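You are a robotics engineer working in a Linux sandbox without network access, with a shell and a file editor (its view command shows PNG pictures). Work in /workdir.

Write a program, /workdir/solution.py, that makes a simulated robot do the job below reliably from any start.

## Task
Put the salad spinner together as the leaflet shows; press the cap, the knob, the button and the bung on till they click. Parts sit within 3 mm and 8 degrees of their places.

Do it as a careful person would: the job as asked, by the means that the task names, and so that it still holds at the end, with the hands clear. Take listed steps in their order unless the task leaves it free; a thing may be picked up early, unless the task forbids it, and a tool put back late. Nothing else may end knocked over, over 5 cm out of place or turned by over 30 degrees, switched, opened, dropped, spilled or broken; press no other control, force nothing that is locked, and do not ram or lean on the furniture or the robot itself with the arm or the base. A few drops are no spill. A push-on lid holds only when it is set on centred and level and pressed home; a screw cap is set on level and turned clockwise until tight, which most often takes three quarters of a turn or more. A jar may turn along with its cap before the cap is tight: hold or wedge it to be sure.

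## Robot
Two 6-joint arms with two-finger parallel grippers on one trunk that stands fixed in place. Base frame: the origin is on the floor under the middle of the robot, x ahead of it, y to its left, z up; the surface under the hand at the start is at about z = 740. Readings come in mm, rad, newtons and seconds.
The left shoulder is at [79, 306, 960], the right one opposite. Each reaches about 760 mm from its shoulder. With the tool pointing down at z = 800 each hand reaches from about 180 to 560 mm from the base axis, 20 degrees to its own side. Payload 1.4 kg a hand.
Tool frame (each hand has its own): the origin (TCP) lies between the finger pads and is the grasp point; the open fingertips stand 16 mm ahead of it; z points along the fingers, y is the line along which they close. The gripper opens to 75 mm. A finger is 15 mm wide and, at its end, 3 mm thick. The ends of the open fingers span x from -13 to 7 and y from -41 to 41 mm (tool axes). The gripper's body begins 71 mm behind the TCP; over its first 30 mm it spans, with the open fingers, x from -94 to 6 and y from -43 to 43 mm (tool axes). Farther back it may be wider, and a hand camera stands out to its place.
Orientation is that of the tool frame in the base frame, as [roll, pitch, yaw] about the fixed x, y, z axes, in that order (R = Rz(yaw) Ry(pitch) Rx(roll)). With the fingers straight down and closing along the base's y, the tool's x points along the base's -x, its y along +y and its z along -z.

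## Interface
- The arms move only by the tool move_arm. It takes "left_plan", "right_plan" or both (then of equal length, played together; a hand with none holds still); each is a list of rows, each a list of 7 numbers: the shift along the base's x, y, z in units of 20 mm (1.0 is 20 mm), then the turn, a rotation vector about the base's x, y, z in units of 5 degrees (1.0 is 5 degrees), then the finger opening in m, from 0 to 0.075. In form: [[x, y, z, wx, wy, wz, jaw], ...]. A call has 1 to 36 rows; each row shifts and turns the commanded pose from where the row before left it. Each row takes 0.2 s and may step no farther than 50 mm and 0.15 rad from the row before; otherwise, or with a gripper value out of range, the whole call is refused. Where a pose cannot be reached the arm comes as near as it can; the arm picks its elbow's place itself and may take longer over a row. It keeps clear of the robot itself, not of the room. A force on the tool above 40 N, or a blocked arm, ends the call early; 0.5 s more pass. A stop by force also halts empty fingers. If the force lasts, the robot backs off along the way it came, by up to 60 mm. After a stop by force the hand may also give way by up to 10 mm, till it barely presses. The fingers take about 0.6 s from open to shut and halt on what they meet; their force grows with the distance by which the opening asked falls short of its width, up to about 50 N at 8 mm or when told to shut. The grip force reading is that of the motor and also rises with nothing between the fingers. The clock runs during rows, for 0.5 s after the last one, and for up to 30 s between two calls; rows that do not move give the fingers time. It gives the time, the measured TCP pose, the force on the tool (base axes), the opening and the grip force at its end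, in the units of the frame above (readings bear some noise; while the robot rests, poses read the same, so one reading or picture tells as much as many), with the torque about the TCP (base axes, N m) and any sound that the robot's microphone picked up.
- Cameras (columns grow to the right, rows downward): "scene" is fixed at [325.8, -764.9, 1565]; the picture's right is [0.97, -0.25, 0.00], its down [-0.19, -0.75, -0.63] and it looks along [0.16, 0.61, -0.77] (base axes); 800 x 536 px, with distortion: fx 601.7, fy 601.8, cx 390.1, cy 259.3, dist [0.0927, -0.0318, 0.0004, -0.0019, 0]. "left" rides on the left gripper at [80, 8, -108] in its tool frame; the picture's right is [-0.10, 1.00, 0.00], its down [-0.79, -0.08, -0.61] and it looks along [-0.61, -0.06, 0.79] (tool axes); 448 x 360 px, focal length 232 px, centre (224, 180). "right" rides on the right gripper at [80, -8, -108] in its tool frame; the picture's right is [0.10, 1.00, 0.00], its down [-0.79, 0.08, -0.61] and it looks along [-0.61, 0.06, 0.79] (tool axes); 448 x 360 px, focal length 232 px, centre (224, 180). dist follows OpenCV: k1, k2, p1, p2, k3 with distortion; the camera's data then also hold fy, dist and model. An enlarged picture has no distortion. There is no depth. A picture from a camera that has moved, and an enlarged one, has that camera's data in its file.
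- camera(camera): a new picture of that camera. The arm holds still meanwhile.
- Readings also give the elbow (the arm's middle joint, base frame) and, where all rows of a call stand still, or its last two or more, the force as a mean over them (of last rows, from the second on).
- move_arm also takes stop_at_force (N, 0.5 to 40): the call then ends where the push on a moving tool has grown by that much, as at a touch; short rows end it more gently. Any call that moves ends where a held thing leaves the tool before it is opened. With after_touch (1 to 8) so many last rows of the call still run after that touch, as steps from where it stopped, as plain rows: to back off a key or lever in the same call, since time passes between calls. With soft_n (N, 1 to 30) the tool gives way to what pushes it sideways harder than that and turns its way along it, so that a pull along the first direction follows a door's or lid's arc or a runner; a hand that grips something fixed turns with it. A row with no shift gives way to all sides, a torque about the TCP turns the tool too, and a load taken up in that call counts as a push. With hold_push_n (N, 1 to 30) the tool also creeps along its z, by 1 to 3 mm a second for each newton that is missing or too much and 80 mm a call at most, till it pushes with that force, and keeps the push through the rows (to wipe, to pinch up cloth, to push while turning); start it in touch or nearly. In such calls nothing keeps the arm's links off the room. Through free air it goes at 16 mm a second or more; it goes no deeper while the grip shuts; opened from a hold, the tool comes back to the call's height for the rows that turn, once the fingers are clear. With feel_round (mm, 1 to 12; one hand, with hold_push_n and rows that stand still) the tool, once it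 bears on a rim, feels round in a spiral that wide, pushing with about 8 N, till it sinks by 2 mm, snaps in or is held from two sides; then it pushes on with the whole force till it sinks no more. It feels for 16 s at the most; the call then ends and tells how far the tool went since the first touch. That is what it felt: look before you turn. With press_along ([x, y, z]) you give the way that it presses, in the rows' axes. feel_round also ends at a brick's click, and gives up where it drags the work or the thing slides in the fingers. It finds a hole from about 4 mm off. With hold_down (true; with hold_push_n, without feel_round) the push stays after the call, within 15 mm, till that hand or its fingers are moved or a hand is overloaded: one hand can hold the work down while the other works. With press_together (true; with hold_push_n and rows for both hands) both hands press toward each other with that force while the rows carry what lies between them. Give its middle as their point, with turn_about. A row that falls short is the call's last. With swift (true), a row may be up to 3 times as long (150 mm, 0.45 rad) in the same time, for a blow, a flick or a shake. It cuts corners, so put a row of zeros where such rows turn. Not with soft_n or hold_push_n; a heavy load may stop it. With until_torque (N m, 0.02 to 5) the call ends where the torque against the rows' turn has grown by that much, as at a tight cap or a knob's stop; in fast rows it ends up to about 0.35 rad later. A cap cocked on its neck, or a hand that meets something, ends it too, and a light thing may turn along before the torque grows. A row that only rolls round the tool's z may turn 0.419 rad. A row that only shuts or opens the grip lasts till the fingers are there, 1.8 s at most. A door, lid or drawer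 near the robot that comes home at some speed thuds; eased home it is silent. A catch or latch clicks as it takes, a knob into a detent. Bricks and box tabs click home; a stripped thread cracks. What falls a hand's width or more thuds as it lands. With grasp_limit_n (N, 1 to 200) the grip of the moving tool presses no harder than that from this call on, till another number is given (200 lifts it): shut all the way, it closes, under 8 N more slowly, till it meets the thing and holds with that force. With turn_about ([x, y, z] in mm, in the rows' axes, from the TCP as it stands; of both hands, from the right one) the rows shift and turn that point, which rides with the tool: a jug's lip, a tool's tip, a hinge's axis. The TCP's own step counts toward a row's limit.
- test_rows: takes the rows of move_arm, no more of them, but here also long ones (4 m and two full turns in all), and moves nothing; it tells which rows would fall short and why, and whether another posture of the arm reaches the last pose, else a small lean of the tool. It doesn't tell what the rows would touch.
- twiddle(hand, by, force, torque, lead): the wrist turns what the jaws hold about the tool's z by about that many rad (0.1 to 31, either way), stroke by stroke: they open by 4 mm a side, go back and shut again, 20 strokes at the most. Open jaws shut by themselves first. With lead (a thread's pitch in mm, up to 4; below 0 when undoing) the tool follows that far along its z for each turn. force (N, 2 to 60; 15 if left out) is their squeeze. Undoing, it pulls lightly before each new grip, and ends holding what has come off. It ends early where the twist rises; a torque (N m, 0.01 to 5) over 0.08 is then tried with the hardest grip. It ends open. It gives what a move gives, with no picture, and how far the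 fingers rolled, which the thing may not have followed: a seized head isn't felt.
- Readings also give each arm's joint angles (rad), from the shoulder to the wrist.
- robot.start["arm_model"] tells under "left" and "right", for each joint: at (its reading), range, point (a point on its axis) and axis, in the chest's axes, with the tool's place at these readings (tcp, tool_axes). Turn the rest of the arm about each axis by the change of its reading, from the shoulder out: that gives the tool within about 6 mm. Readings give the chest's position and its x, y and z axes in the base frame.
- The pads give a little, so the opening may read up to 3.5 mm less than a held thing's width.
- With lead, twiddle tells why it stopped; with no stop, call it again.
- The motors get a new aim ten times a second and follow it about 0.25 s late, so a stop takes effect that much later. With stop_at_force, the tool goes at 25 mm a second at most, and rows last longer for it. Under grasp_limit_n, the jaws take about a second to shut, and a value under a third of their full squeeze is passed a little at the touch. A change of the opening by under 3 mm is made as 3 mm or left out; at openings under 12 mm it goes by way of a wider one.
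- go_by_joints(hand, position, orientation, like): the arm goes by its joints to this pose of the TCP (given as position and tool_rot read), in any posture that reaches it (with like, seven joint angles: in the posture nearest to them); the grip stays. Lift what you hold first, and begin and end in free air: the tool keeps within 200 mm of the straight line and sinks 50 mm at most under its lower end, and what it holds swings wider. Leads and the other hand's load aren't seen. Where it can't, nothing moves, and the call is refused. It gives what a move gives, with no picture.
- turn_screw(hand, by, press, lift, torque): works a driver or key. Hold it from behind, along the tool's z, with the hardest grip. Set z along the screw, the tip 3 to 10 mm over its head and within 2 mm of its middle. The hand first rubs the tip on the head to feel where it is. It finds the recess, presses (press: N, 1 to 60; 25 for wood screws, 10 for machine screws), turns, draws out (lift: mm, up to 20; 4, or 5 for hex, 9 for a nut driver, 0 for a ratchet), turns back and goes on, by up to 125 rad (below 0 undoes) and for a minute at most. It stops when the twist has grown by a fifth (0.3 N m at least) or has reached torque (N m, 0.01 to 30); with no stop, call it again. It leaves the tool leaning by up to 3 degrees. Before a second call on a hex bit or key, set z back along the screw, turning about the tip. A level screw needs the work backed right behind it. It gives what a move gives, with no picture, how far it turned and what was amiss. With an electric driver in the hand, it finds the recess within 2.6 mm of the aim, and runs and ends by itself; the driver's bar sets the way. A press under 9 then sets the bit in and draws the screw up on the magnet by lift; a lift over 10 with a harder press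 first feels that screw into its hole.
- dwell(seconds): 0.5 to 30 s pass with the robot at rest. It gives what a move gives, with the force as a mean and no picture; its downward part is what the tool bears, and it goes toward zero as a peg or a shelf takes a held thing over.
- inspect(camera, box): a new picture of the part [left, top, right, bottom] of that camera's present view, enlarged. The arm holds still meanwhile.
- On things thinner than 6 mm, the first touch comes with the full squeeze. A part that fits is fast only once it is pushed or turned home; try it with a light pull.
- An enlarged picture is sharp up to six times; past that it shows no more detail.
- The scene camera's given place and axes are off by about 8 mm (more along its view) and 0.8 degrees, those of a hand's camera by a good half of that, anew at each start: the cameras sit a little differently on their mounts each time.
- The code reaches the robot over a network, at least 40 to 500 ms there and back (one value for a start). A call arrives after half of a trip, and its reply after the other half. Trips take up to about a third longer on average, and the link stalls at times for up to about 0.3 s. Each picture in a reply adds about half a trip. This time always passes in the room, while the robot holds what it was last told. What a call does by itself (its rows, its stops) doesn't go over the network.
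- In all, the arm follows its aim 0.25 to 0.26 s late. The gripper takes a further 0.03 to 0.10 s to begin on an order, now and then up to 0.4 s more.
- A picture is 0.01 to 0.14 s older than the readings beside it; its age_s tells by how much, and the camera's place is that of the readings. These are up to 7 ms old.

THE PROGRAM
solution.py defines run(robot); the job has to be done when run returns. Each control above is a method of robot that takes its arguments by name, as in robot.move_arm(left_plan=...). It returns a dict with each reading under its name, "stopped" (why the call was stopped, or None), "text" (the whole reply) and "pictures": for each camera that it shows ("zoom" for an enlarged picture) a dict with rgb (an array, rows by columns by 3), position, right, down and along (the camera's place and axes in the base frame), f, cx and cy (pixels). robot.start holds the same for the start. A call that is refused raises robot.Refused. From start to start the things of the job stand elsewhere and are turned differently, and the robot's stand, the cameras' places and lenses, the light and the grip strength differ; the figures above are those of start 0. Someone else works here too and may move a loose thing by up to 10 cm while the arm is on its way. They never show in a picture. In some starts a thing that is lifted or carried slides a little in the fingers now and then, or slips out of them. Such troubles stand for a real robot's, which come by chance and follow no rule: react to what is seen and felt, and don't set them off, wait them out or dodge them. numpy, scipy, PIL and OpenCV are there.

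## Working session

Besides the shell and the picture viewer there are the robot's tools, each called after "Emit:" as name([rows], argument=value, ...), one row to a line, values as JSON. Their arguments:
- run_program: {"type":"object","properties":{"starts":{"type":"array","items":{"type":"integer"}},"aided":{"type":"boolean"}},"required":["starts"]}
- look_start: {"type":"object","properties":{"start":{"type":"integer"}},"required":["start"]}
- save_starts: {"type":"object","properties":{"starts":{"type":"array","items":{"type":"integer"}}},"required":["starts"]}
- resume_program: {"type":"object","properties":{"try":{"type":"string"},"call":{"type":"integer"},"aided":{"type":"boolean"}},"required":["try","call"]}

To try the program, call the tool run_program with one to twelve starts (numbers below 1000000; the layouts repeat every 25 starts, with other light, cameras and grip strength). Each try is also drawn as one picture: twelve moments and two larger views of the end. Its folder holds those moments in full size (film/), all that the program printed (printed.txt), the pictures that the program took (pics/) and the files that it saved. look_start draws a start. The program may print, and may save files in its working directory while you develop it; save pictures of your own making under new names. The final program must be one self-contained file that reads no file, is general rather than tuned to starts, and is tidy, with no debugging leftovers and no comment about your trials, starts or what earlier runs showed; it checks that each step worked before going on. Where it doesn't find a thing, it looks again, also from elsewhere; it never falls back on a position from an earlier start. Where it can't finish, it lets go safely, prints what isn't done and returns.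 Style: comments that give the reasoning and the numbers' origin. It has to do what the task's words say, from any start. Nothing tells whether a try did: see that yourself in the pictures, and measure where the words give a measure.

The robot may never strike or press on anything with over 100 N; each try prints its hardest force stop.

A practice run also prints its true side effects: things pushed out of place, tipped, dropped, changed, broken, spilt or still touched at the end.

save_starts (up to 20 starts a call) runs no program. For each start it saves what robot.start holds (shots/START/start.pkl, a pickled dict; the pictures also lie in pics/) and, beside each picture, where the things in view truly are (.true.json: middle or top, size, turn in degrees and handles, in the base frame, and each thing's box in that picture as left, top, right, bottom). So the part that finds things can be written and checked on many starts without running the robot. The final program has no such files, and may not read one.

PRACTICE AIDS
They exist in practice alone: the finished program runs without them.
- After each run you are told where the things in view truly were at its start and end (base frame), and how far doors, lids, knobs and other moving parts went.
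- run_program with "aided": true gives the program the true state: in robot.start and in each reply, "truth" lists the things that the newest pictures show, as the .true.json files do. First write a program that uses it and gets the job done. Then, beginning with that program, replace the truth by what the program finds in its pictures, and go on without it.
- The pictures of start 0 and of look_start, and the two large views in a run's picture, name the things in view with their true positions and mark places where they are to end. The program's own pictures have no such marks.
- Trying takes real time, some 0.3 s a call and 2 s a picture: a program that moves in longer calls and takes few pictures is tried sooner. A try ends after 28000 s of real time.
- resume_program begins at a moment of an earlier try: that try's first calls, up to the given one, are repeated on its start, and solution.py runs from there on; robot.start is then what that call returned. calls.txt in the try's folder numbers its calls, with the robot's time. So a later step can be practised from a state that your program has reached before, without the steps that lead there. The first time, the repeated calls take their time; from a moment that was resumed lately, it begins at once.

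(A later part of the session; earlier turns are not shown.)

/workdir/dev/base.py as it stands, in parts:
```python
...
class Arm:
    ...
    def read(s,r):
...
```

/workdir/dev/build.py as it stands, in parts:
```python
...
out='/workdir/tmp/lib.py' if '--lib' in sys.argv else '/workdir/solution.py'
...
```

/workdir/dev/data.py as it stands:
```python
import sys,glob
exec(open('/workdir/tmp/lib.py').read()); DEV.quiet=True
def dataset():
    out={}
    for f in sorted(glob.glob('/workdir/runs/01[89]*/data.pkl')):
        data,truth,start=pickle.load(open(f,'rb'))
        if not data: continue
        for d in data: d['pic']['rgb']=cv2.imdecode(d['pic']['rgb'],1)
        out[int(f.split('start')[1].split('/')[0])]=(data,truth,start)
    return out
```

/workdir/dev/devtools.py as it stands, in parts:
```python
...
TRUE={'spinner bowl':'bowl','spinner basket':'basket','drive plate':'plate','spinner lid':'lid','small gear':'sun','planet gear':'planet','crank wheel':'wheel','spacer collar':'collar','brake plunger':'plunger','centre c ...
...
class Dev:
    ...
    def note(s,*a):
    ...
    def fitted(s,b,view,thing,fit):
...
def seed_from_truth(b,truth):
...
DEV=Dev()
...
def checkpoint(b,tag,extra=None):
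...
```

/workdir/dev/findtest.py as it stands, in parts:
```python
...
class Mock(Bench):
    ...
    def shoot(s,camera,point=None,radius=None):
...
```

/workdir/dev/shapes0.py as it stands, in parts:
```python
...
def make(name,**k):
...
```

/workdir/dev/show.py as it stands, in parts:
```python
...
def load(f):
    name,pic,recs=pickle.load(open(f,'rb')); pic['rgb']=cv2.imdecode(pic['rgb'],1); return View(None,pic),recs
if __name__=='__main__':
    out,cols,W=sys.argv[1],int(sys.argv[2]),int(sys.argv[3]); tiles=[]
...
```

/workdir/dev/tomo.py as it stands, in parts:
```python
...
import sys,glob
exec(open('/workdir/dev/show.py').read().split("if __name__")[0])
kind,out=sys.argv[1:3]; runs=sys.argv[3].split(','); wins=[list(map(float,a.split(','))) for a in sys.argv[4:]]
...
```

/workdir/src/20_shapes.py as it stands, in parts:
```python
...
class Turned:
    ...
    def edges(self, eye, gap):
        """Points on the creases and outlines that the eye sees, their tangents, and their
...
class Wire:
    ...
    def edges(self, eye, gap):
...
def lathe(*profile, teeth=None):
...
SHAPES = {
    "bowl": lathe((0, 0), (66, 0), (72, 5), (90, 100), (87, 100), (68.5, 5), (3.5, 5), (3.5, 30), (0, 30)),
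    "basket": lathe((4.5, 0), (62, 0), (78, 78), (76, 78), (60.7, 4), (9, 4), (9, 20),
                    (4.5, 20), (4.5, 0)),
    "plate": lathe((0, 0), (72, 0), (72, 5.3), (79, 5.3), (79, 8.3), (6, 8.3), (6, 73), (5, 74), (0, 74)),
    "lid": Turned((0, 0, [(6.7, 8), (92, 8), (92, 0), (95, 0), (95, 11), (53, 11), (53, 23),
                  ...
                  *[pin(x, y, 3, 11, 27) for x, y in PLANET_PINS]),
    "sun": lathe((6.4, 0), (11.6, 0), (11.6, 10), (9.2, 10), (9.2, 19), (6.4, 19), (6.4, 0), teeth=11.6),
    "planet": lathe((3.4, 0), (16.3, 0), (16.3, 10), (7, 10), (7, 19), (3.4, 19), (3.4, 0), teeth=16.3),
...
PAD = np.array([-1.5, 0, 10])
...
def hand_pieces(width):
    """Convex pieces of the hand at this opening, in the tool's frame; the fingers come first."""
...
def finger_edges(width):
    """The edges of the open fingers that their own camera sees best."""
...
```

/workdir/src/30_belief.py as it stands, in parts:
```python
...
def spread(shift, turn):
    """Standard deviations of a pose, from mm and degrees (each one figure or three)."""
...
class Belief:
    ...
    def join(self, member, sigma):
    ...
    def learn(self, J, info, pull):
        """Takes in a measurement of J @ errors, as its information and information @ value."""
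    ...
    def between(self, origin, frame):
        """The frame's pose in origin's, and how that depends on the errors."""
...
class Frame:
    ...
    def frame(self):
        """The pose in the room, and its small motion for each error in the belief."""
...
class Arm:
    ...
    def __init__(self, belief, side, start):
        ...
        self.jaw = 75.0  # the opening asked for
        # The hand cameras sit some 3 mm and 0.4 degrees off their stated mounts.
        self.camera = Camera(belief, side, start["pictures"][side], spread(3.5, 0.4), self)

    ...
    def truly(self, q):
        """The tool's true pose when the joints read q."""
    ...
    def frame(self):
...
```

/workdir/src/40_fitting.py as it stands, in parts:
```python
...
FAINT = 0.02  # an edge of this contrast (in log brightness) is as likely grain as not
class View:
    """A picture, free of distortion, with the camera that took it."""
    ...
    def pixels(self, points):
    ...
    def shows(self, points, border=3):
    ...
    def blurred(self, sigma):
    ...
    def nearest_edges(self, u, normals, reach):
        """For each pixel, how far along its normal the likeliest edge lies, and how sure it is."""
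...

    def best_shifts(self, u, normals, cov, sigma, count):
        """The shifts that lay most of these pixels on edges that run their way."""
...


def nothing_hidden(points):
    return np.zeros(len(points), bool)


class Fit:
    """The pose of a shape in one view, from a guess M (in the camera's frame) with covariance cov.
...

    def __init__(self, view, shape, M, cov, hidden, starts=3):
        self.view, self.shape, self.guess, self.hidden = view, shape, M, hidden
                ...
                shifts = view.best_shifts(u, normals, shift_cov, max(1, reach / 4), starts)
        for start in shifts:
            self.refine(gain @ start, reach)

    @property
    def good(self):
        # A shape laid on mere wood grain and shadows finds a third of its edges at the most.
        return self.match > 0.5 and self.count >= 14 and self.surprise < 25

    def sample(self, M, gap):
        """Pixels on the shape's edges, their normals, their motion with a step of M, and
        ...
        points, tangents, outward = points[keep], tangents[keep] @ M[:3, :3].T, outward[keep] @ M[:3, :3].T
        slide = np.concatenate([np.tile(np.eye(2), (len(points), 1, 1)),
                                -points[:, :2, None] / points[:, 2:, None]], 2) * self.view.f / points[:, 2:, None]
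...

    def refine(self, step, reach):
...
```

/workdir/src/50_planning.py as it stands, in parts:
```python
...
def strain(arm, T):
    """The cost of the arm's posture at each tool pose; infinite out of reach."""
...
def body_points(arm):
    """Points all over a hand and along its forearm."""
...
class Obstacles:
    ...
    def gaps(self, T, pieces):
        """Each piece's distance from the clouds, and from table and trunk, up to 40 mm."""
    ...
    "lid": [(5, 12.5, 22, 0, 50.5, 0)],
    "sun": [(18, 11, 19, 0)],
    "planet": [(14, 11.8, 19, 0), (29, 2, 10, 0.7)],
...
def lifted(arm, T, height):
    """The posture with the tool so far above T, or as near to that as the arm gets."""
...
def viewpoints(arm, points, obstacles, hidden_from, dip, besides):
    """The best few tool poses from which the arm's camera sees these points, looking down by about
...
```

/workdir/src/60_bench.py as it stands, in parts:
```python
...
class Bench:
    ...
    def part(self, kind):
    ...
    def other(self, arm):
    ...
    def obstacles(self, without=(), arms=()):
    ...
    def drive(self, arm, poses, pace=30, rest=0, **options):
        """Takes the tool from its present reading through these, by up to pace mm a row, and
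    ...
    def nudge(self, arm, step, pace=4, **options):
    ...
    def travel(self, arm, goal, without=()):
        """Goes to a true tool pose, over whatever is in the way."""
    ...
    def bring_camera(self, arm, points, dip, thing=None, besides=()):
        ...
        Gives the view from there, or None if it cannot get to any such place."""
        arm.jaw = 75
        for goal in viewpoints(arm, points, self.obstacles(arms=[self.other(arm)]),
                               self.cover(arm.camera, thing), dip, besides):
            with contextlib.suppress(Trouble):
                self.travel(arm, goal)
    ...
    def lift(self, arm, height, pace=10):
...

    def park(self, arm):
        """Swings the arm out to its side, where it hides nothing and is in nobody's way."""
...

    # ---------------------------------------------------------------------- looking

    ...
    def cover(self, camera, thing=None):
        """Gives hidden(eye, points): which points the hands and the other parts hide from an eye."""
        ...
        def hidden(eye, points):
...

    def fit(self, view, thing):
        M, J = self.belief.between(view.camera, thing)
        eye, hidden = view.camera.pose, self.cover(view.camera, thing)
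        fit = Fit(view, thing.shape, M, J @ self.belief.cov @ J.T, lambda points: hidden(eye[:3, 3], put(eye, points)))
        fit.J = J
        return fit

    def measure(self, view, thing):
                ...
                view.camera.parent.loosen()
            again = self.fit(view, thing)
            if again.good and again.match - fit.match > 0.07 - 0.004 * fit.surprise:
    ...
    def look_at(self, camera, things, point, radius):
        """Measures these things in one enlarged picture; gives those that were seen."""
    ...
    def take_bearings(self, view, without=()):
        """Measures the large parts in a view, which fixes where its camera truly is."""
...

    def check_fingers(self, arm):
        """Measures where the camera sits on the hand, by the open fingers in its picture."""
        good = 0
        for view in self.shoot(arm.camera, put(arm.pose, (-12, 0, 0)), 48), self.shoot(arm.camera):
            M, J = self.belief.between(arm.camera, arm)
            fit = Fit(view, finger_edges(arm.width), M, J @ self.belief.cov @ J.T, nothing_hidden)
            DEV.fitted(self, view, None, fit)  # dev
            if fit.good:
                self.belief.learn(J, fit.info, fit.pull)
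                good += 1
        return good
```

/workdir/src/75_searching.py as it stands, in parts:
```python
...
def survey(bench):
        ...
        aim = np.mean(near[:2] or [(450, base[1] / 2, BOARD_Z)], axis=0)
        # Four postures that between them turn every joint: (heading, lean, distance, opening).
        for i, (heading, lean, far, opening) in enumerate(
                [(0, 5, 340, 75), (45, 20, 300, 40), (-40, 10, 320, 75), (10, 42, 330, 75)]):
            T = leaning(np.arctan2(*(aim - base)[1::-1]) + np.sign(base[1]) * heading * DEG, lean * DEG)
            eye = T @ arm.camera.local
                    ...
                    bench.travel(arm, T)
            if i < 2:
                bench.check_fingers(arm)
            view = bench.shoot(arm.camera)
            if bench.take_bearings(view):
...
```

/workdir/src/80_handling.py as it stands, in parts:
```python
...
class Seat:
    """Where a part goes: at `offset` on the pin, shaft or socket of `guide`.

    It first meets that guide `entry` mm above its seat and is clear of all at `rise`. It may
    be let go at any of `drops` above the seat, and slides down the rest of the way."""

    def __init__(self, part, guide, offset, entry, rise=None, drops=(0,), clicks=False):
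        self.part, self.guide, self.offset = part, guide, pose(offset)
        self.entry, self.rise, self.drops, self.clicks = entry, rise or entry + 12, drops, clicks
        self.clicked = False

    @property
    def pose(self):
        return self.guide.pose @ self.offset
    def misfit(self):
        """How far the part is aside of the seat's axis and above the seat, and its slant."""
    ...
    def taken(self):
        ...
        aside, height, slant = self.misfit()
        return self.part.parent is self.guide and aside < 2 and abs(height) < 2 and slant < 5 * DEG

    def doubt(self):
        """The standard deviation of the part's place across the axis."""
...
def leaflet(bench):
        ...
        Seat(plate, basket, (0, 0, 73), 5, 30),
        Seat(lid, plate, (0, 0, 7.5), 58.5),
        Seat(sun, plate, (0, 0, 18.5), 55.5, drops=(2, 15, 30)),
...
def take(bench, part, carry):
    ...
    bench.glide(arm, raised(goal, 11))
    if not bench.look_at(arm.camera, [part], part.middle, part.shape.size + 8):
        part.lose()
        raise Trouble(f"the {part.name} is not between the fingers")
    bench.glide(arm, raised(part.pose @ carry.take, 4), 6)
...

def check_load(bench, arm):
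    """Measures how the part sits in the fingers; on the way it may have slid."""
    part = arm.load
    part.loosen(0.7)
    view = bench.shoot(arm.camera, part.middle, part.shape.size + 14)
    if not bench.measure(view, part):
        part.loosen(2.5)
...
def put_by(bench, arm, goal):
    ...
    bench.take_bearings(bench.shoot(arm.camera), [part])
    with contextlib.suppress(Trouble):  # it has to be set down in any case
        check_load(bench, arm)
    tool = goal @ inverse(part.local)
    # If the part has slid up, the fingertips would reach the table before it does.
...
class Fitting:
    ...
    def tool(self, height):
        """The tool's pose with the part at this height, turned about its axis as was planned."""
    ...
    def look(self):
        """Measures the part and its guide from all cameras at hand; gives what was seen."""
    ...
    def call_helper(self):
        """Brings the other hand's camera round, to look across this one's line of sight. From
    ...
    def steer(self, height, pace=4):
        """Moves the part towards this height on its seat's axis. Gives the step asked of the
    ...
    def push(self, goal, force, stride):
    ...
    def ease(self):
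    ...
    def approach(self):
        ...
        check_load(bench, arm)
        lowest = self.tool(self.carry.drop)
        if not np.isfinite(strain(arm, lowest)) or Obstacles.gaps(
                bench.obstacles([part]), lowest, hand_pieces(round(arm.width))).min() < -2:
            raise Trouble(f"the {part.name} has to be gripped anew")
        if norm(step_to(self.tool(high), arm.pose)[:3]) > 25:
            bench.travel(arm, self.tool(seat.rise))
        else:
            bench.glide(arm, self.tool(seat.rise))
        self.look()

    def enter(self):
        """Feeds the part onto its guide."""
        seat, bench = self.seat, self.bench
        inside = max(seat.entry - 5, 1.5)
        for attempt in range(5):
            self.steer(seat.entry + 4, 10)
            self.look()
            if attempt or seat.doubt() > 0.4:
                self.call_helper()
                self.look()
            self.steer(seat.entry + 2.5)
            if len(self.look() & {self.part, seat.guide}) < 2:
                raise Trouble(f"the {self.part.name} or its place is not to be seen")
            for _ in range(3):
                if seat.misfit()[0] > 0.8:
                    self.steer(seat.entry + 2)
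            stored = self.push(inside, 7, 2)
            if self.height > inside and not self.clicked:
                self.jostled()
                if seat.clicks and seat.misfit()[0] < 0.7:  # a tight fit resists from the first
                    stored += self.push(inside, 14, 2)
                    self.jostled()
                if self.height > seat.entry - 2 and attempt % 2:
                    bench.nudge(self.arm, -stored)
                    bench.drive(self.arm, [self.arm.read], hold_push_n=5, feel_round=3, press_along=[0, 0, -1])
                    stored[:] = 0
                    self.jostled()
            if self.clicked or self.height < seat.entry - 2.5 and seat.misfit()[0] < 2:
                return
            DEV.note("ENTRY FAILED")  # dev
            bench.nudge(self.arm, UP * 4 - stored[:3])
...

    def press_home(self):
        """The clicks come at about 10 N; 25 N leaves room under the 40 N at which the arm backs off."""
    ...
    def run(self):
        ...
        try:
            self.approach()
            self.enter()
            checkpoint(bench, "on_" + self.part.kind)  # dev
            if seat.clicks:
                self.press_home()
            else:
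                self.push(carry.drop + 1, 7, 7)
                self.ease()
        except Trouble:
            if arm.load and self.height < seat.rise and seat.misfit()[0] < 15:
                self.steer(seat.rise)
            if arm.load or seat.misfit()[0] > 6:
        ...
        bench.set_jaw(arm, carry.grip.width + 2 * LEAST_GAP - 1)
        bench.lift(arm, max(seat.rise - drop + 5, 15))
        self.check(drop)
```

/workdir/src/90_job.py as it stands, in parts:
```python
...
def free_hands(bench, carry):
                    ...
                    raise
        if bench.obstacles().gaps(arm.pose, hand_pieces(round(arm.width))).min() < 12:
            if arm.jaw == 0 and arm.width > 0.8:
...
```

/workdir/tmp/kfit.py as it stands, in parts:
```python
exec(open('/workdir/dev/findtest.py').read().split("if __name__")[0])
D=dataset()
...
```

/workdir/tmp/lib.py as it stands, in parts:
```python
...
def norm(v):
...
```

View /workdir/tmp/m.png

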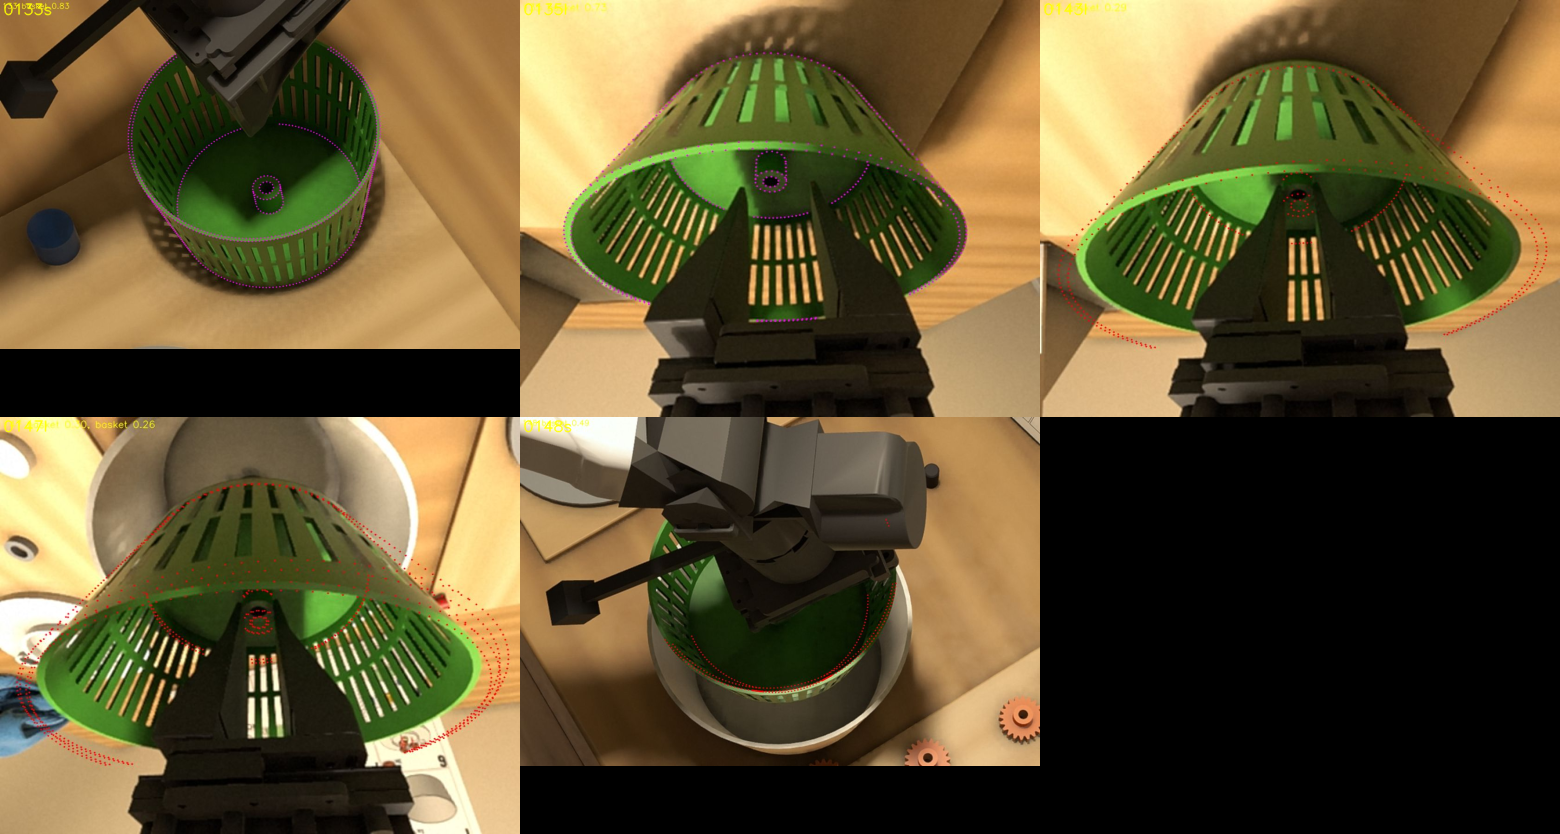

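```bash
cd /workdir && python3 - <<'E'
p='src/40_fitting.py'; s=open(p).read()
old=s[s.index('    def best_shifts('):s.index('def nothing_hidden')]
new='''    def grain(self, sigma):
        """Which way the edges run at this blur: the cosine and sine of twice their normal's angle,
        fading where they are faint. The two maps are smaller than the picture by the scale given last."""
        scale = max(1.0, sigma / 1.3)
        image = cv2.resize(self.blurred(sigma), None, fx=1 / scale, fy=1 / scale, interpolation=cv2.INTER_LINEAR)
        gx, gy = (cv2.Sobel(image, -1, i, 1 - i, scale=sigma / scale / 8) for i in (1, 0))
        xx, xy, yy = (gx * gx).sum(2), (gx * gy).sum(2), (gy * gy).sum(2)
        return (xx - yy) / (xx + yy + FAINT ** 2), 2 * xy / (xx + yy + FAINT ** 2), scale

    def agreement(self, u, normals, sigma):
        """How well each row of pixels lies on edges with these normals, from -1 to 1."""
        *maps, scale = self.grain(sigma)
        at = np.float32((u + 0.5) / scale - 0.5)
        straight, slanted = (cv2.remap(image, at[..., 0], at[..., 1], cv2.INTER_LINEAR) for image in maps)
        a, b = normals.T
        return (straight * (a * a - b * b) + slanted * 2 * a * b).mean(-1)

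    def best_shifts(self, u, normals, cov, sigma, count):
        """The shifts that lay most of these pixels on edges that run their way."""
        *maps, scale = self.grain(sigma)
        r = int(min(3.5 * np.sqrt(np.diag(cov).max()) / scale + 2, 60))
        straight, slanted = (np.pad(image, r + 1) for image in maps)
        score = np.zeros((2 * r + 1, 2 * r + 1), np.float32)
        for (x, y), (a, b) in zip(np.round((u + 0.5) / scale + 0.5).astype(int), normals):
            window = np.s_[y:y + 2 * r + 1, x:x + 2 * r + 1]
            score += (a * a - b * b) * straight[window] + 2 * a * b * slanted[window]
        shifts = np.moveaxis(np.mgrid[-r:r + 1, -r:r + 1][::-1], 0, -1) * scale
        score = score / len(u) - 0.012 * (shifts @ inverse(cov + np.eye(2) * scale ** 2) * shifts).sum(-1)
        peaks = (score == cv2.dilate(score, np.ones((3, 3)))) & (score > score.max() - 0.15)
        return shifts[peaks][np.argsort(-score[peaks])[:count]]


'''
s=s.replace(old,new)
s=s.replace('''        for start in shifts:
            self.refine(gain @ start, reach)
''','''        for start in shifts:
            self.refine(gain @ start, reach)
        if thorough and self.match < 0.75:
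            for step in self.swarm(np.sqrt(np.mean((across @ self.cov * across).sum(1)))):
                self.refine(step, min(reach, 2.5 * self.fine))
''').replace("hidden, starts=3):","hidden, starts=3, thorough=False):")
old=s[s.index('    def sample('):s.index('        slide = np.concatenate')]
new='''    def swarm(self, width):
        """A few steps that lay the shape on edges, bred from many drawn at random from the doubt,
        which spreads the edges by `width` pixels. This finds what a turn or a change of distance
        has put out of the reach of refine()."""
        M, random = self.guess, np.random.default_rng(0)
        points, normals = self.visible(M, 4)[0], self.sample(M, 4)[1]
        points, normals = points[::len(points) // 120 + 1] - M[:3, 3], normals[::len(points) // 120 + 1]
        root, trials = np.linalg.cholesky(self.cov), np.zeros((1, 6))
        for scatter in 1.3, 0.4, 0.2, 0.1, 0.05:
            trials = np.repeat(trials, 1600 // len(trials), 0) + scatter * random.normal(size=(1600, 6))
            steps = trials @ root.T
            moved = points @ Rotation.from_rotvec(steps[:, 3:]).as_matrix().mT + (M[:3, 3] + steps[:, :3])[:, None]
            u = self.view.pixels(moved)
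            score = self.view.agreement(u, normals, np.clip(0.3 * scatter * width, 1, 6)) - 0.004 * norm(trials) ** 2
            best = []  # the likeliest, but no two alike
            for i in np.argsort(-score)[:300]:
                apart = np.abs(((u[best] - u[i]) * normals).sum(-1)).mean(-1)
                if len(best) < 40 and np.all(apart > max(0.25 * scatter * width, 0.7 * self.fine)):
                    best.append(i)
            trials = trials[np.resize(best, 40)]
        return steps[best[:4]]

    def visible(self, M, gap):
        """The shape's edges as the view shows them at M, in the camera's frame."""
        points, tangents, outward = self.shape.edges(inverse(M)[:3, 3], gap / self.px)
        points = put(M, points)
        keep = self.view.shows(points)
        if keep.any():
            keep[keep] = ~self.hidden(points[keep])
        return points[keep], tangents[keep] @ M[:3, :3].T, outward[keep] @ M[:3, :3].T

    def sample(self, M, gap):
        """Pixels on the shape's edges, their normals, their motion with a step of M, and
        whether the normal points out of (1) or into (-1) an outline."""
        points, tangents, outward = self.visible(M, gap)
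'''
s=s.replace(old,new); open(p,'w').write(s)
E
python3 dev/build.py --lib; cat > dev/swarmtest.py <<'E'
import glob,sys
exec(open('/workdir/dev/show.py').read().split("if __name__")[0])
class B(Bench):
    def __init__(s,name,r):
        class P: pass
        s.parts=[];s.arms=[]; s.cam=object()
        for k,T,me in r['parts']:
            if not me: p=P(); p.pose=T;p.shape=SHAPES[k];p.known=True; s.parts.append(p)
        for side,T,w,q in r['arms']:
            a=P(); a.side,a.pose,a.width,a.q=side,T,w,q; a.camera=s.cam if side==name else None; s.arms.append(a)
            if side==name: s.own=a
def hidden_for(name,r):
    b=B(name,r); h=b.cover(b.cam); return b,(lambda p:h(r['cam'][:3,3],put(r['cam'],p)))
if __name__=='__main__':
  rng=np.random.default_rng(1); res={}
  for f in sorted(glob.glob('/workdir/runs/02*/v/*.pkl')+glob.glob('/workdir/runs/017*/v/*.pkl')):
    name=pickle.load(open(f,'rb'))[0]
    if name=='scene': continue
    v,recs=load(f)
    for r in recs:
        if r['held'] and len(res.get(r['kind'],[]))<8 and r['match']>.7 and rng.random()<.4:
            b,h=hidden_for(name,r); R=r['cam'][:3,:3].T@b.own.pose[:3,:3]; A=both(R); sig=spread((4,.5,4),(2,10,2)); cov=A@np.diag(sig**2)@A.T
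            M=nudged(r['pose'],A@(sig*rng.normal(size=6)*1.2)); out=[]
            for th in(False,True):
                t0=time.time(); fit=Fit(v,SHAPES[r['kind']],M,cov,h,thorough=th); e=put(fit.pose,SHAPES[r['kind']].middle)-put(r['pose'],SHAPES[r['kind']].middle)
                out.append('+' if fit.good and norm(e)<1.5 else 'X' if fit.good else '-')
            res.setdefault(r['kind'],[]).append(''.join(out))
  for k,x in res.items(): print(k,*x)
  print(time.time()-t0)
  for n in(143,147):
    v,recs=load(f'/workdir/runs/020_start76/v/0{n}.pkl'); r=recs[-1]; b,h=hidden_for('left',r); A=both(r['cam'][:3,:3].T@b.own.pose[:3,:3]); cov=A@np.diag(spread((4,.5,4),(2,10,2))**2)@A.T
    fit=Fit(v,SHAPES['basket'],r['guess'],cov,h,thorough=True); print(fit.match,A.T@step_to(fit.pose,r['guess'])/spread(1,1))
E
python3 dev/swarmtest.py
```

```text
/workdir/tmp/lib.py 2264 lines
planet XX ++ ++ ++ ++ ++ ++ ++
wheel ++
collar ++ ++ ++
cap XX ++ -X ++
button ++ ++ ++
bung ++ -+ ++ -+ -+ -+ ++ ++
plate ++ ++ XX -+ XX ++ X+ -+
lid -+ -+ ++ -+
basket -+ -+
sun ++ ++ XX ++ ++ ++
0.20742082595825195
0.741111649222725 [ 2.83 -0.1  10.25  0.04 -0.11 -0.01]
0.7127508737305444 [ 2.84 -0.08 10.17  0.06 -0.13 -0.02]
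```

```bash
cd /workdir && cat > tmp/scale.py <<'E'
exec(open('/workdir/dev/findtest.py').read().split("if __name__")[0])
D=dataset(); R={}
for k,(data,truth,start) in D.items():
    if k in(62,): continue
    b=Mock(data,start); seed_from_truth(b,truth); v=b.shoot(b.scene); b.take_bearings(v); r={}
    for d in data:
        if d['cam']!='scene': continue
        z=View(b.scene,d['pic'])
        for p in b.parts:
            t=[t for t in truth if TRUE[t['name']]==p.kind and norm(np.array(t['centre'])-p.middle)<15]
            if not p.known or not t or t[0]['tilt']: continue
            P=put(inverse(b.scene.pose),p.middle)
            if not z.shows(P,p.shape.size*z.f/P[2]) or (not p.shape.large and z.f/P[2]<2.5) or z.f/P[2]<1: continue
            M=inverse(b.scene.pose)@p.pose; l=unit(P); cov=np.diag(spread(3,.3)**2); f=Fit(z,p.shape,M,cov,nothing_hidden)
            cov=np.diag(spread(.5,.3)**2); cov[:3,:3]+=np.outer(l,l)*25**2
            for _ in range(2): f=Fit(z,p.shape,f.pose,cov,nothing_hidden)
            if f.good: r.setdefault(p.kind,[]).append(norm(np.array(t[0]['centre'])-b.scene.pose[:3,3])/norm(put(f.pose,p.shape.middle)))
    ref=np.mean([np.mean(r[x]) for x in('lid','plate','basket','bowl') if x in r])
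    for x in r: R.setdefault(x,[]).append(np.mean(r[x])/ref)
for x in R: print(x,np.round((np.array(R[x])-1)*100,1),round((np.median(R[x])-1)*100,2))
print({t['name']:t['size'] for t in truth})
E
python3 tmp/scale.py
```

```text
lid [0.1 0.1 0.  0.2 0.1 0.1 0.2 0.2 0.2] 0.13
wheel [0.  0.2 0.1 0.3 0.  0.1 0.3 0.3 0.3] 0.16
bowl [-0.1 -0.2 -0.2 -0.2 -0.  -0.3 -0.2 -0.2 -0.1] -0.18
plate [ 0.   0.2  0.  -0.   0.2 -0.   0.1] 0.04
sun [1.8 2.4 2.1 2.2 1.9 2.3 1.8] 2.08
planet [0.3 0.7 0.4 0.7 0.7 0.6 0.5 0.3] 0.55
cap [0.4 0.3 0.3 0.5 0.2 0.5 0.4 0. ] 0.34
collar [-0.2 -0.1 -0.1  0.3  0.  -0.  -0.   0.2] -0.03
plunger [-1.3 -1.2 -1.8 -1.4 -1.2 -1.  -0.9 -1.4 -2.2] -1.29
button [-0.6 -0.1 -0.2 -0.6 -0.3 -0.1 -0.4] -0.31
bung [ 0.1 -0.2  0.2 -0.3  0.4 -0.2 -1.3] -0.17
basket [ 0.  -0.  -0.1  0.  -0.  -0.1] -0.03
{'spinner bowl': [180.0, 180.0, 100.0], 'spinner basket': [156.0, 156.0, 78.0], 'drive plate': [158.0, 158.0, 74.0], 'spinner lid': [190.0, 190.0, 27.0], 'small gear': [20.0, 20.0, 19.0], 'planet gear': [29.0, 29.0, 19.0], 'crank wheel': [94.0, 94.0, 41.0], 'spacer collar': [22.0, 22.0, 9.0], 'brake plunger': [12.0, 12.0, 23.0], 'centre cap': [24.0, 24.0, 15.0], 'crank knob': [23.0, 23.0, 49.0], 'brake button': [30.0, 30.0, 23.0], 'bung': [29.0, 29.0, 23.0], 'basket board': [300.0, 335.0, 8.0], 'gear board': [300.0, 335.0, 8.0]}
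```

```bash
cd /workdir && cat > dev/parfit.py <<'E'
exec(open('/workdir/dev/swarmtest.py').read().split("if __name__=='__main__':\n  rng")[0])
def gear(p): return lathe((p[0],0),(p[1],0),(p[1],p[2]),(p[3],p[2]),(p[3],19),(p[0],19),(p[0],0),teeth=p[1])
M={'sun':(gear,[6.5,11.8,10,9.4],[.1,.15,.2,0]),'planet':(gear,[3.4,16.4,10,7.04],[.1,.15,.2,0]),
 'plunger':(lambda p:lathe((0,0),(6-p[0],0),(6,p[0]),(6,p[1]-p[0]),(6-p[0],p[1]),(0,p[1])),[.3,23],[.2,.2])}
kind=sys.argv[1]; make,p,st=M[kind]; p=np.array(p,float); V=[]
for f in sorted(glob.glob('/workdir/runs/0[12]*/v/*.pkl')):
    if f<'/workdir/runs/016': continue
    name,_,recs=pickle.load(open(f,'rb'))
    for r in recs:
        if name!='scene' and r['kind']==kind and r['good'] and r['count']>100: V.append((f,name,r))
V=[[load(f)[0],r['pose'],hidden_for(n,r)[1]] for f,n,r in V[::len(V)//14+1]]; print(len(V))
def cost(p,upd=False):
    sh=make(p); c=0
    for e in V:
        f=Fit(e[0],sh,e[1],np.diag(spread(1,1.5)**2),e[2])
        if upd: e[1]=f.pose
        u,n,_,_=f.sample(f.pose,4); d,sure=e[0].nearest_edges(u,n,4); c+=np.mean(1-sure/(1+(d/.8)**2))
    return c/len(V)
for it in range(4):
    cost(p,True); best=cost(p,True)
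    for i in np.flatnonzero(st):
        for s in(1,-1):
            q=p.copy(); q[i]+=s*st[i]; c=cost(q)
            if c<best: best,p=c,q; break
    print(kind,round(best,3),p)
E
python3 dev/parfit.py sun & python3 dev/parfit.py planet; wait
```

```text
11
sun 0.21 [ 6.5 11.8 10.   9.4]
sun 0.204 [ 6.5 11.8 10.   9.4]
sun 0.2 [ 6.5 11.8 10.   9.4]
sun 0.2 [ 6.5 11.8 10.   9.4]
14
planet 0.198 [ 3.5  16.4  10.    7.04]
planet 0.198 [ 3.5  16.4  10.    7.04]
planet 0.196 [ 3.5  16.4  10.    7.04]
planet 0.197 [ 3.5  16.4  10.    7.04]
```

```bash
cd /workdir && python3 - <<'E'
def edit(p,*pairs):
    s=open(p).read()
    for a,b in pairs:
        if isinstance(a,tuple): a=s[s.index(a[0]):s.index(a[1],s.index(a[0]))] if a[1] else s[s.index(a[0]):]
        assert s.count(a)==1,(p,a,s.count(a)); s=s.replace(a,b)
    open(p,'w').write(s)
open('dev/ed.py','w').write('''def edit(p,*pairs):
    p='/workdir/src/'+p if '/' not in p else p
    s=open(p).read()
    for a,b in pairs:
        if isinstance(a,tuple): a=s[s.index(a[0]):s.index(a[1],s.index(a[0]))] if a[1] else s[s.index(a[0]):]
        assert s.count(a)==1,(p,a,s.count(a)); s=s.replace(a,b)
    open(p,'w').write(s)
''')
edit('src/20_shapes.py',(('    "sun": lathe','    "wheel"'),'''    "sun": lathe((6.5, 0), (11.8, 0), (11.8, 10), (9.4, 10), (9.4, 19), (6.5, 19), (6.5, 0), teeth=11.8),
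    "planet": lathe((3.5, 0), (16.4, 0), (16.4, 10), (7, 10), (7, 19), (3.5, 19), (3.5, 0), teeth=16.4),
'''))
edit('src/50_planning.py',('"sun": [(18, 11, 19, 0)]','"sun": [(18.8, 11, 19, 0)]'))
edit('src/30_belief.py',("sit some 3 mm and 0.4 degrees off","sit some 4 mm and 0.4 degrees off"),("spread(3.5, 0.4)","spread(4.5, 0.4)"))
edit('src/60_bench.py',
(('    def park(','    # ---------------------------------------------------------------------- looking'),'''    def park(self, arm, other_first=True):
        """Swings the arm out to its side, where it hides nothing and is in nobody's way."""
        way = np.sign(ARM_BASE[arm.side][1]) * 85 * DEG
        goal = pose(ARM_BASE[arm.side]) @ about(2, way) @ pose((260, 0, 45)) @ leaning(0, 10 * DEG)
        try:
            if norm(step_to(goal, arm.pose)[:3]) > 50:
                self.travel(arm, goal)
        except Trouble:
            if not other_first or self.other(arm).load:
                raise
            self.park(self.other(arm), False)
            self.park(arm, False)

'''),
('''        arm.jaw = 75
        for goal in viewpoints(arm, points, self.obstacles(arms=[self.other(arm)]),
                               self.cover(arm.camera, thing), dip, besides):
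''','''        arm.jaw, obstacles = 75, self.obstacles()
        # The other hand needs room to go down with its part, and up again.
        obstacles.points = np.vstack([obstacles.points, *(body_points(self.other(arm)) + UP * z for z in (-45, 0, 45))])
        for goal in viewpoints(arm, points, obstacles, self.cover(arm.camera, thing), dip, besides):
'''),
('''    def fit(self, view, thing):''','''    def fit(self, view, thing, thorough=False):'''),
('''        fit = Fit(view, thing.shape, M, J @ self.belief.cov @ J.T, lambda points: hidden(eye[:3, 3], put(eye, points)))
''','''        fit = Fit(view, thing.shape, M, J @ self.belief.cov @ J.T,
                  lambda points: hidden(eye[:3, 3], put(eye, points)), thorough=thorough)
'''),
("again = self.fit(view, thing)","again = self.fit(view, thing, thorough=True)"),
(('    def check_fingers(',None),'''    def check_fingers(self, arm):
        """Measures where the camera sits on the hand, by the open fingers in its picture.
        Gives the number of pictures in which that worked."""
        good = 0
        for view in self.shoot(arm.camera), self.shoot(arm.camera, put(arm.pose, (-12, 0, 0)), 48):
            M, J = self.belief.between(arm.camera, arm)
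            fit = Fit(view, finger_edges(arm.width), M, J @ self.belief.cov @ J.T, nothing_hidden, thorough=True)
            DEV.fitted(self, view, None, fit)  # dev
            if fit.good and fit.match > 0.66:  # more than one finger alone could give
                self.belief.learn(J, fit.info, fit.pull)
                good += 1
        return good
'''))
edit('src/75_searching.py',('''        # Four postures''','''        checks = 0
        # Four postures'''),('''            if i < 2:
                bench.check_fingers(arm)
''','''            if checks < 3:
                checks += bench.check_fingers(arm)
'''),('''        for i, (heading, lean, far, opening) in enumerate(
                [(0, 5, 340, 75), (45, 20, 300, 40), (-40, 10, 320, 75), (10, 42, 330, 75)]):
''','''        for heading, lean, far, opening in (0, 5, 340, 75), (45, 20, 300, 40), (-40, 10, 320, 75), (10, 42, 330, 55):
'''))
edit('src/80_handling.py',
(('    It first meets','    @property\n    def pose'),'''    It first meets that guide `entry` mm above its seat and is clear of all at `rise`. It may
    be let go at any of `drops` above the seat, and slides down the rest of the way. If it has
    to be threaded onto something else on its way down, `upper` is its seat on that."""

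    def __init__(self, part, guide, offset, entry, rise=None, drops=(0,), clicks=False, upper=None):
        self.part, self.guide, self.offset, self.upper = part, guide, pose(offset), upper
        self.entry, self.rise, self.drops, self.clicks = entry, rise or entry + 12, drops, clicks
        self.clicked = False

'''),
("aside < 2 and abs(height) < 2","aside < 2.4 and abs(height) < 2"),
("Seat(lid, plate, (0, 0, 7.5), 58.5),","Seat(lid, bowl, (0, 0, 92.5), 7.5, 70, upper=Seat(lid, plate, (0, 0, 7.5), 58.5)),"),
('''    bench.look_at(arm.camera, [part], part.middle, part.shape.size + 8)
    DEV.note("in hand", step_to(part.local, inverse(carry.take)) / spread(1, 1))  # dev
''','''    check_load(bench, arm)
    DEV.note("in hand", step_to(part.local, inverse(carry.take)) / spread(1, 1))  # dev
    if (put(part.local @ carry.take, PAD) - PAD)[2] > 5:
        raise Trouble(f"the {part.name} has slid to the fingertips")
'''),
('''    part = arm.load
    bench.travel(arm, arm.truly(lifted(arm, goal''','''    part = arm.load
    with contextlib.suppress(Trouble):
        bench.park(bench.other(arm))
    bench.travel(arm, arm.truly(lifted(arm, goal'''),
(('        lowest = self.tool','    def press_home'),'''        lowest = self.tool(self.carry.drop)
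        gap = bench.obstacles([part]).gaps(lowest, hand_pieces(round(arm.width))).min()
        if gap < -2 or not np.isfinite(strain(arm, lowest)):
            raise Trouble(f"the {part.name} has to be gripped anew")
        if norm(step_to(self.tool(high), arm.pose)[:2]) > 20:
            bench.travel(arm, arm.truly(lifted(arm, self.tool(0), high)))
        self.steer(self.height)
        self.look()

    def enter(self):
        """Feeds the part onto its guide."""
        seat, bench = self.seat, self.bench
        inside = max(seat.entry - 5, 1.5)
        for attempt in range(5):
            stored = self.push(seat.entry + 5, 7, 20 if self.part.shape.large else 12)
            if self.height > seat.entry + 7:  # it has met something on the way down
                bench.nudge(self.arm, UP * 4 - stored[:3])
                self.jostled()
                self.steer(self.height)
                continue
            self.look()
            if attempt or seat.doubt() > 0.4:
                self.call_helper()
                self.look()
            self.steer(seat.entry + 2.5)
            if len(self.look() & {self.part, seat.guide}) < 2 and seat.doubt() > 0.7:
                raise Trouble(f"the {self.part.name} or its place is not to be seen")
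            for _ in range(3):
                if seat.misfit()[0] > 0.8:
                    self.steer(seat.entry + 2)
            stored = self.push(inside, 7, 2)
            if self.height > inside and not self.clicked:
                self.jostled()
                if seat.clicks and seat.misfit()[0] < 0.7:  # a tight fit resists from the first
                    stored += self.push(inside, 14, 2)
                    self.jostled()
                if self.height > seat.entry - 2 and attempt % 2:
                    bench.nudge(self.arm, -stored)
                    bench.drive(self.arm, [self.arm.read], hold_push_n=5, feel_round=3, press_along=[0, 0, -1])
                    stored[:] = 0
                    self.jostled()
            if self.clicked or self.height < seat.entry - 2.5 and seat.misfit()[0] < 2:
                return
            DEV.note("ENTRY FAILED")  # dev
            bench.nudge(self.arm, UP * 4 - stored[:3])
        raise Trouble(f"the {self.part.name} does not go onto its place")

    def lower(self):
        """Takes the part down its guide, to where it is to be let go."""
        goal = self.carry.drop + 1
        for _ in range(3):
            self.push(goal, 7, 7)
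            if self.height < goal and self.arm.force[2] < 4.5:
                return
            self.ease()
            self.jostled()
            if self.height < goal + 1:
                return
            DEV.note("CAUGHT")  # dev
            self.steer(min(self.height + 6, self.seat.entry + 2))
            self.steer(self.height)

'''),
('''                return
            self.call_helper()
''','''                if seat.upper:  # the shaft now stands in the middle of the lid's hole, with 0.7 mm of play
                    seat.upper.guide.doubt(spread((1.5, 1.5, 0), 0))
                    M, J = self.bench.belief.between(part, seat.upper.guide)
                    self.bench.belief.learn(J[:2], np.eye(2) / 0.4 ** 2, -M[:2, 3] / 0.4 ** 2)
                return
            self.call_helper()
'''),
(('            self.approach()','        except Trouble:\n            if arm.load and'),'''            self.approach()
            for self.seat in filter(None, (seat.upper, seat)):
                self.enter()
            checkpoint(bench, "on_" + self.part.kind)  # dev
            if seat.clicks:
                self.press_home()
            else:
                self.lower()
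'''),
('''        except Trouble:
            if arm.load and''','''        except Trouble:
            self.seat = seat
            if arm.load and'''),
('''        bench.lift(arm, max(seat.rise - drop + 5, 15))
''','''        with contextlib.suppress(Trouble):
            bench.lift(arm, max(seat.rise - drop + 5, 15))
'''))
edit('src/90_job.py',("arm.pose, hand_pieces(round(arm.width))).min() < 12:","arm.pose, hand_pieces(round(arm.width))).min() < 8:"))
E
python3 dev/build.py --lib; python3 dev/build.py; cat > tmp/ft.py <<'E'
exec(open('/workdir/dev/swarmtest.py').read().split("if __name__=='__main__':\n  rng")[0])
import re
for f in sorted(glob.glob('/workdir/runs/020*/v/00[0-4]*.pkl')):
    v,recs=load(f)
    for r in recs:
        if r['kind'] is None:
            name=pickle.load(open(f,'rb'))[0]; w=[a[2] for a in r['arms'] if a[0]==name][0]
            fit=Fit(v,finger_edges(w),r['guess'],r['cov']+np.diag(spread(2.8,0)**2),nothing_hidden,thorough=True); print(f[-22:],name,round(r['match'],2),round(fit.match,2),step_to(fit.pose,r['guess'])/spread(1,1))
E
python3 tmp/ft.py
```

```text
/workdir/tmp/lib.py 2303 lines
/workdir/solution.py 2303 lines
020_start76/v/0014.pkl left 0.88 0.93 [ 0.02  0.78 -0.88 -0.2   0.01  0.01]
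020_start76/v/0019.pkl left 0.79 0.94 [-0.    0.91 -2.23 -0.15 -0.07  0.04]
020_start76/v/0032.pkl right 0.92 0.94 [ 0.01  0.42 -0.38 -0.05 -0.    0.02]
020_start76/v/0037.pkl right 0.9 0.92 [-0.01  0.46 -1.09 -0.06 -0.01 -0.01]
020_start77/v/0014.pkl left 0.85 0.91 [ 0.01  0.79 -1.02 -0.19 -0.06 -0.05]
020_start77/v/0019.pkl left 0.75 0.9 [ 0.08  0.96 -2.3  -0.15 -0.12  0.02]
020_start77/v/0031.pkl right 0.57 0.94 [ 1.94  1.38 -7.43 -0.01 -0.01  0.21]
020_start77/v/0036.pkl right 0.23 0.95 [ 2.04  1.48 -7.75 -0.04 -0.09  0.16]
```

```bash
cd /workdir; wc -l src/*.py solution.py; ls runs | tail -8; cat dev/build.py; cat dev/lg.sh
```

```text
   165 src/10_geometry.py
   218 src/20_shapes.py
   200 src/30_belief.py
   211 src/40_fitting.py
   309 src/50_planning.py
   239 src/60_bench.py
   259 src/70_finding.py
   115 src/75_searching.py
   337 src/80_handling.py
   134 src/90_job.py
  2303 solution.py
  4490 total
019_start52
019_start57
019_start60
019_start62
019_start67
019_start74
020_start76
020_start77
"""python3 dev/build.py [extra.py]  -> solution.py (development build);  --final strips dev lines"""
import sys,glob,re
final='--final' in sys.argv; extra=[a for a in sys.argv[1:] if a.endswith('.py')]
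src=''.join(open(f).read()+'\n' for f in sorted(glob.glob('/workdir/src/*.py')))
src=re.sub(r'\n{4,}','\n\n\n',src).rstrip()+'\n'
if final: src=''.join(l for l in src.splitlines(True) if not l.rstrip().endswith('# dev'))
else: src+='\n\n'+open('/workdir/dev/devtools.py').read()+''.join('\n'+open(f).read() for f in extra)
out='/workdir/tmp/lib.py' if '--lib' in sys.argv else '/workdir/solution.py'
open(out,'w').write(src); compile(src,out,'exec'); print(out,src.count('\n'),'lines')
#!/bin/bash
# lg.sh run from to [width]: log lines by call number
d=$(ls -d /workdir/runs/$1* | tail -1); awk -v a=$2 -v b=$3 '{n=substr($1,2)+0; if(n>=a&&n<=b) print}' $d/log.txt | sed -E 's/^\[([0-9]+) [^]]*\]/\1/; s/ +/ /g; s/\[ /[/g; s/ \]/]/g; s/([0-9]\.[0-9])[0-9]/\1/g; s/ $//' | cut -c1-${4:-170}
```

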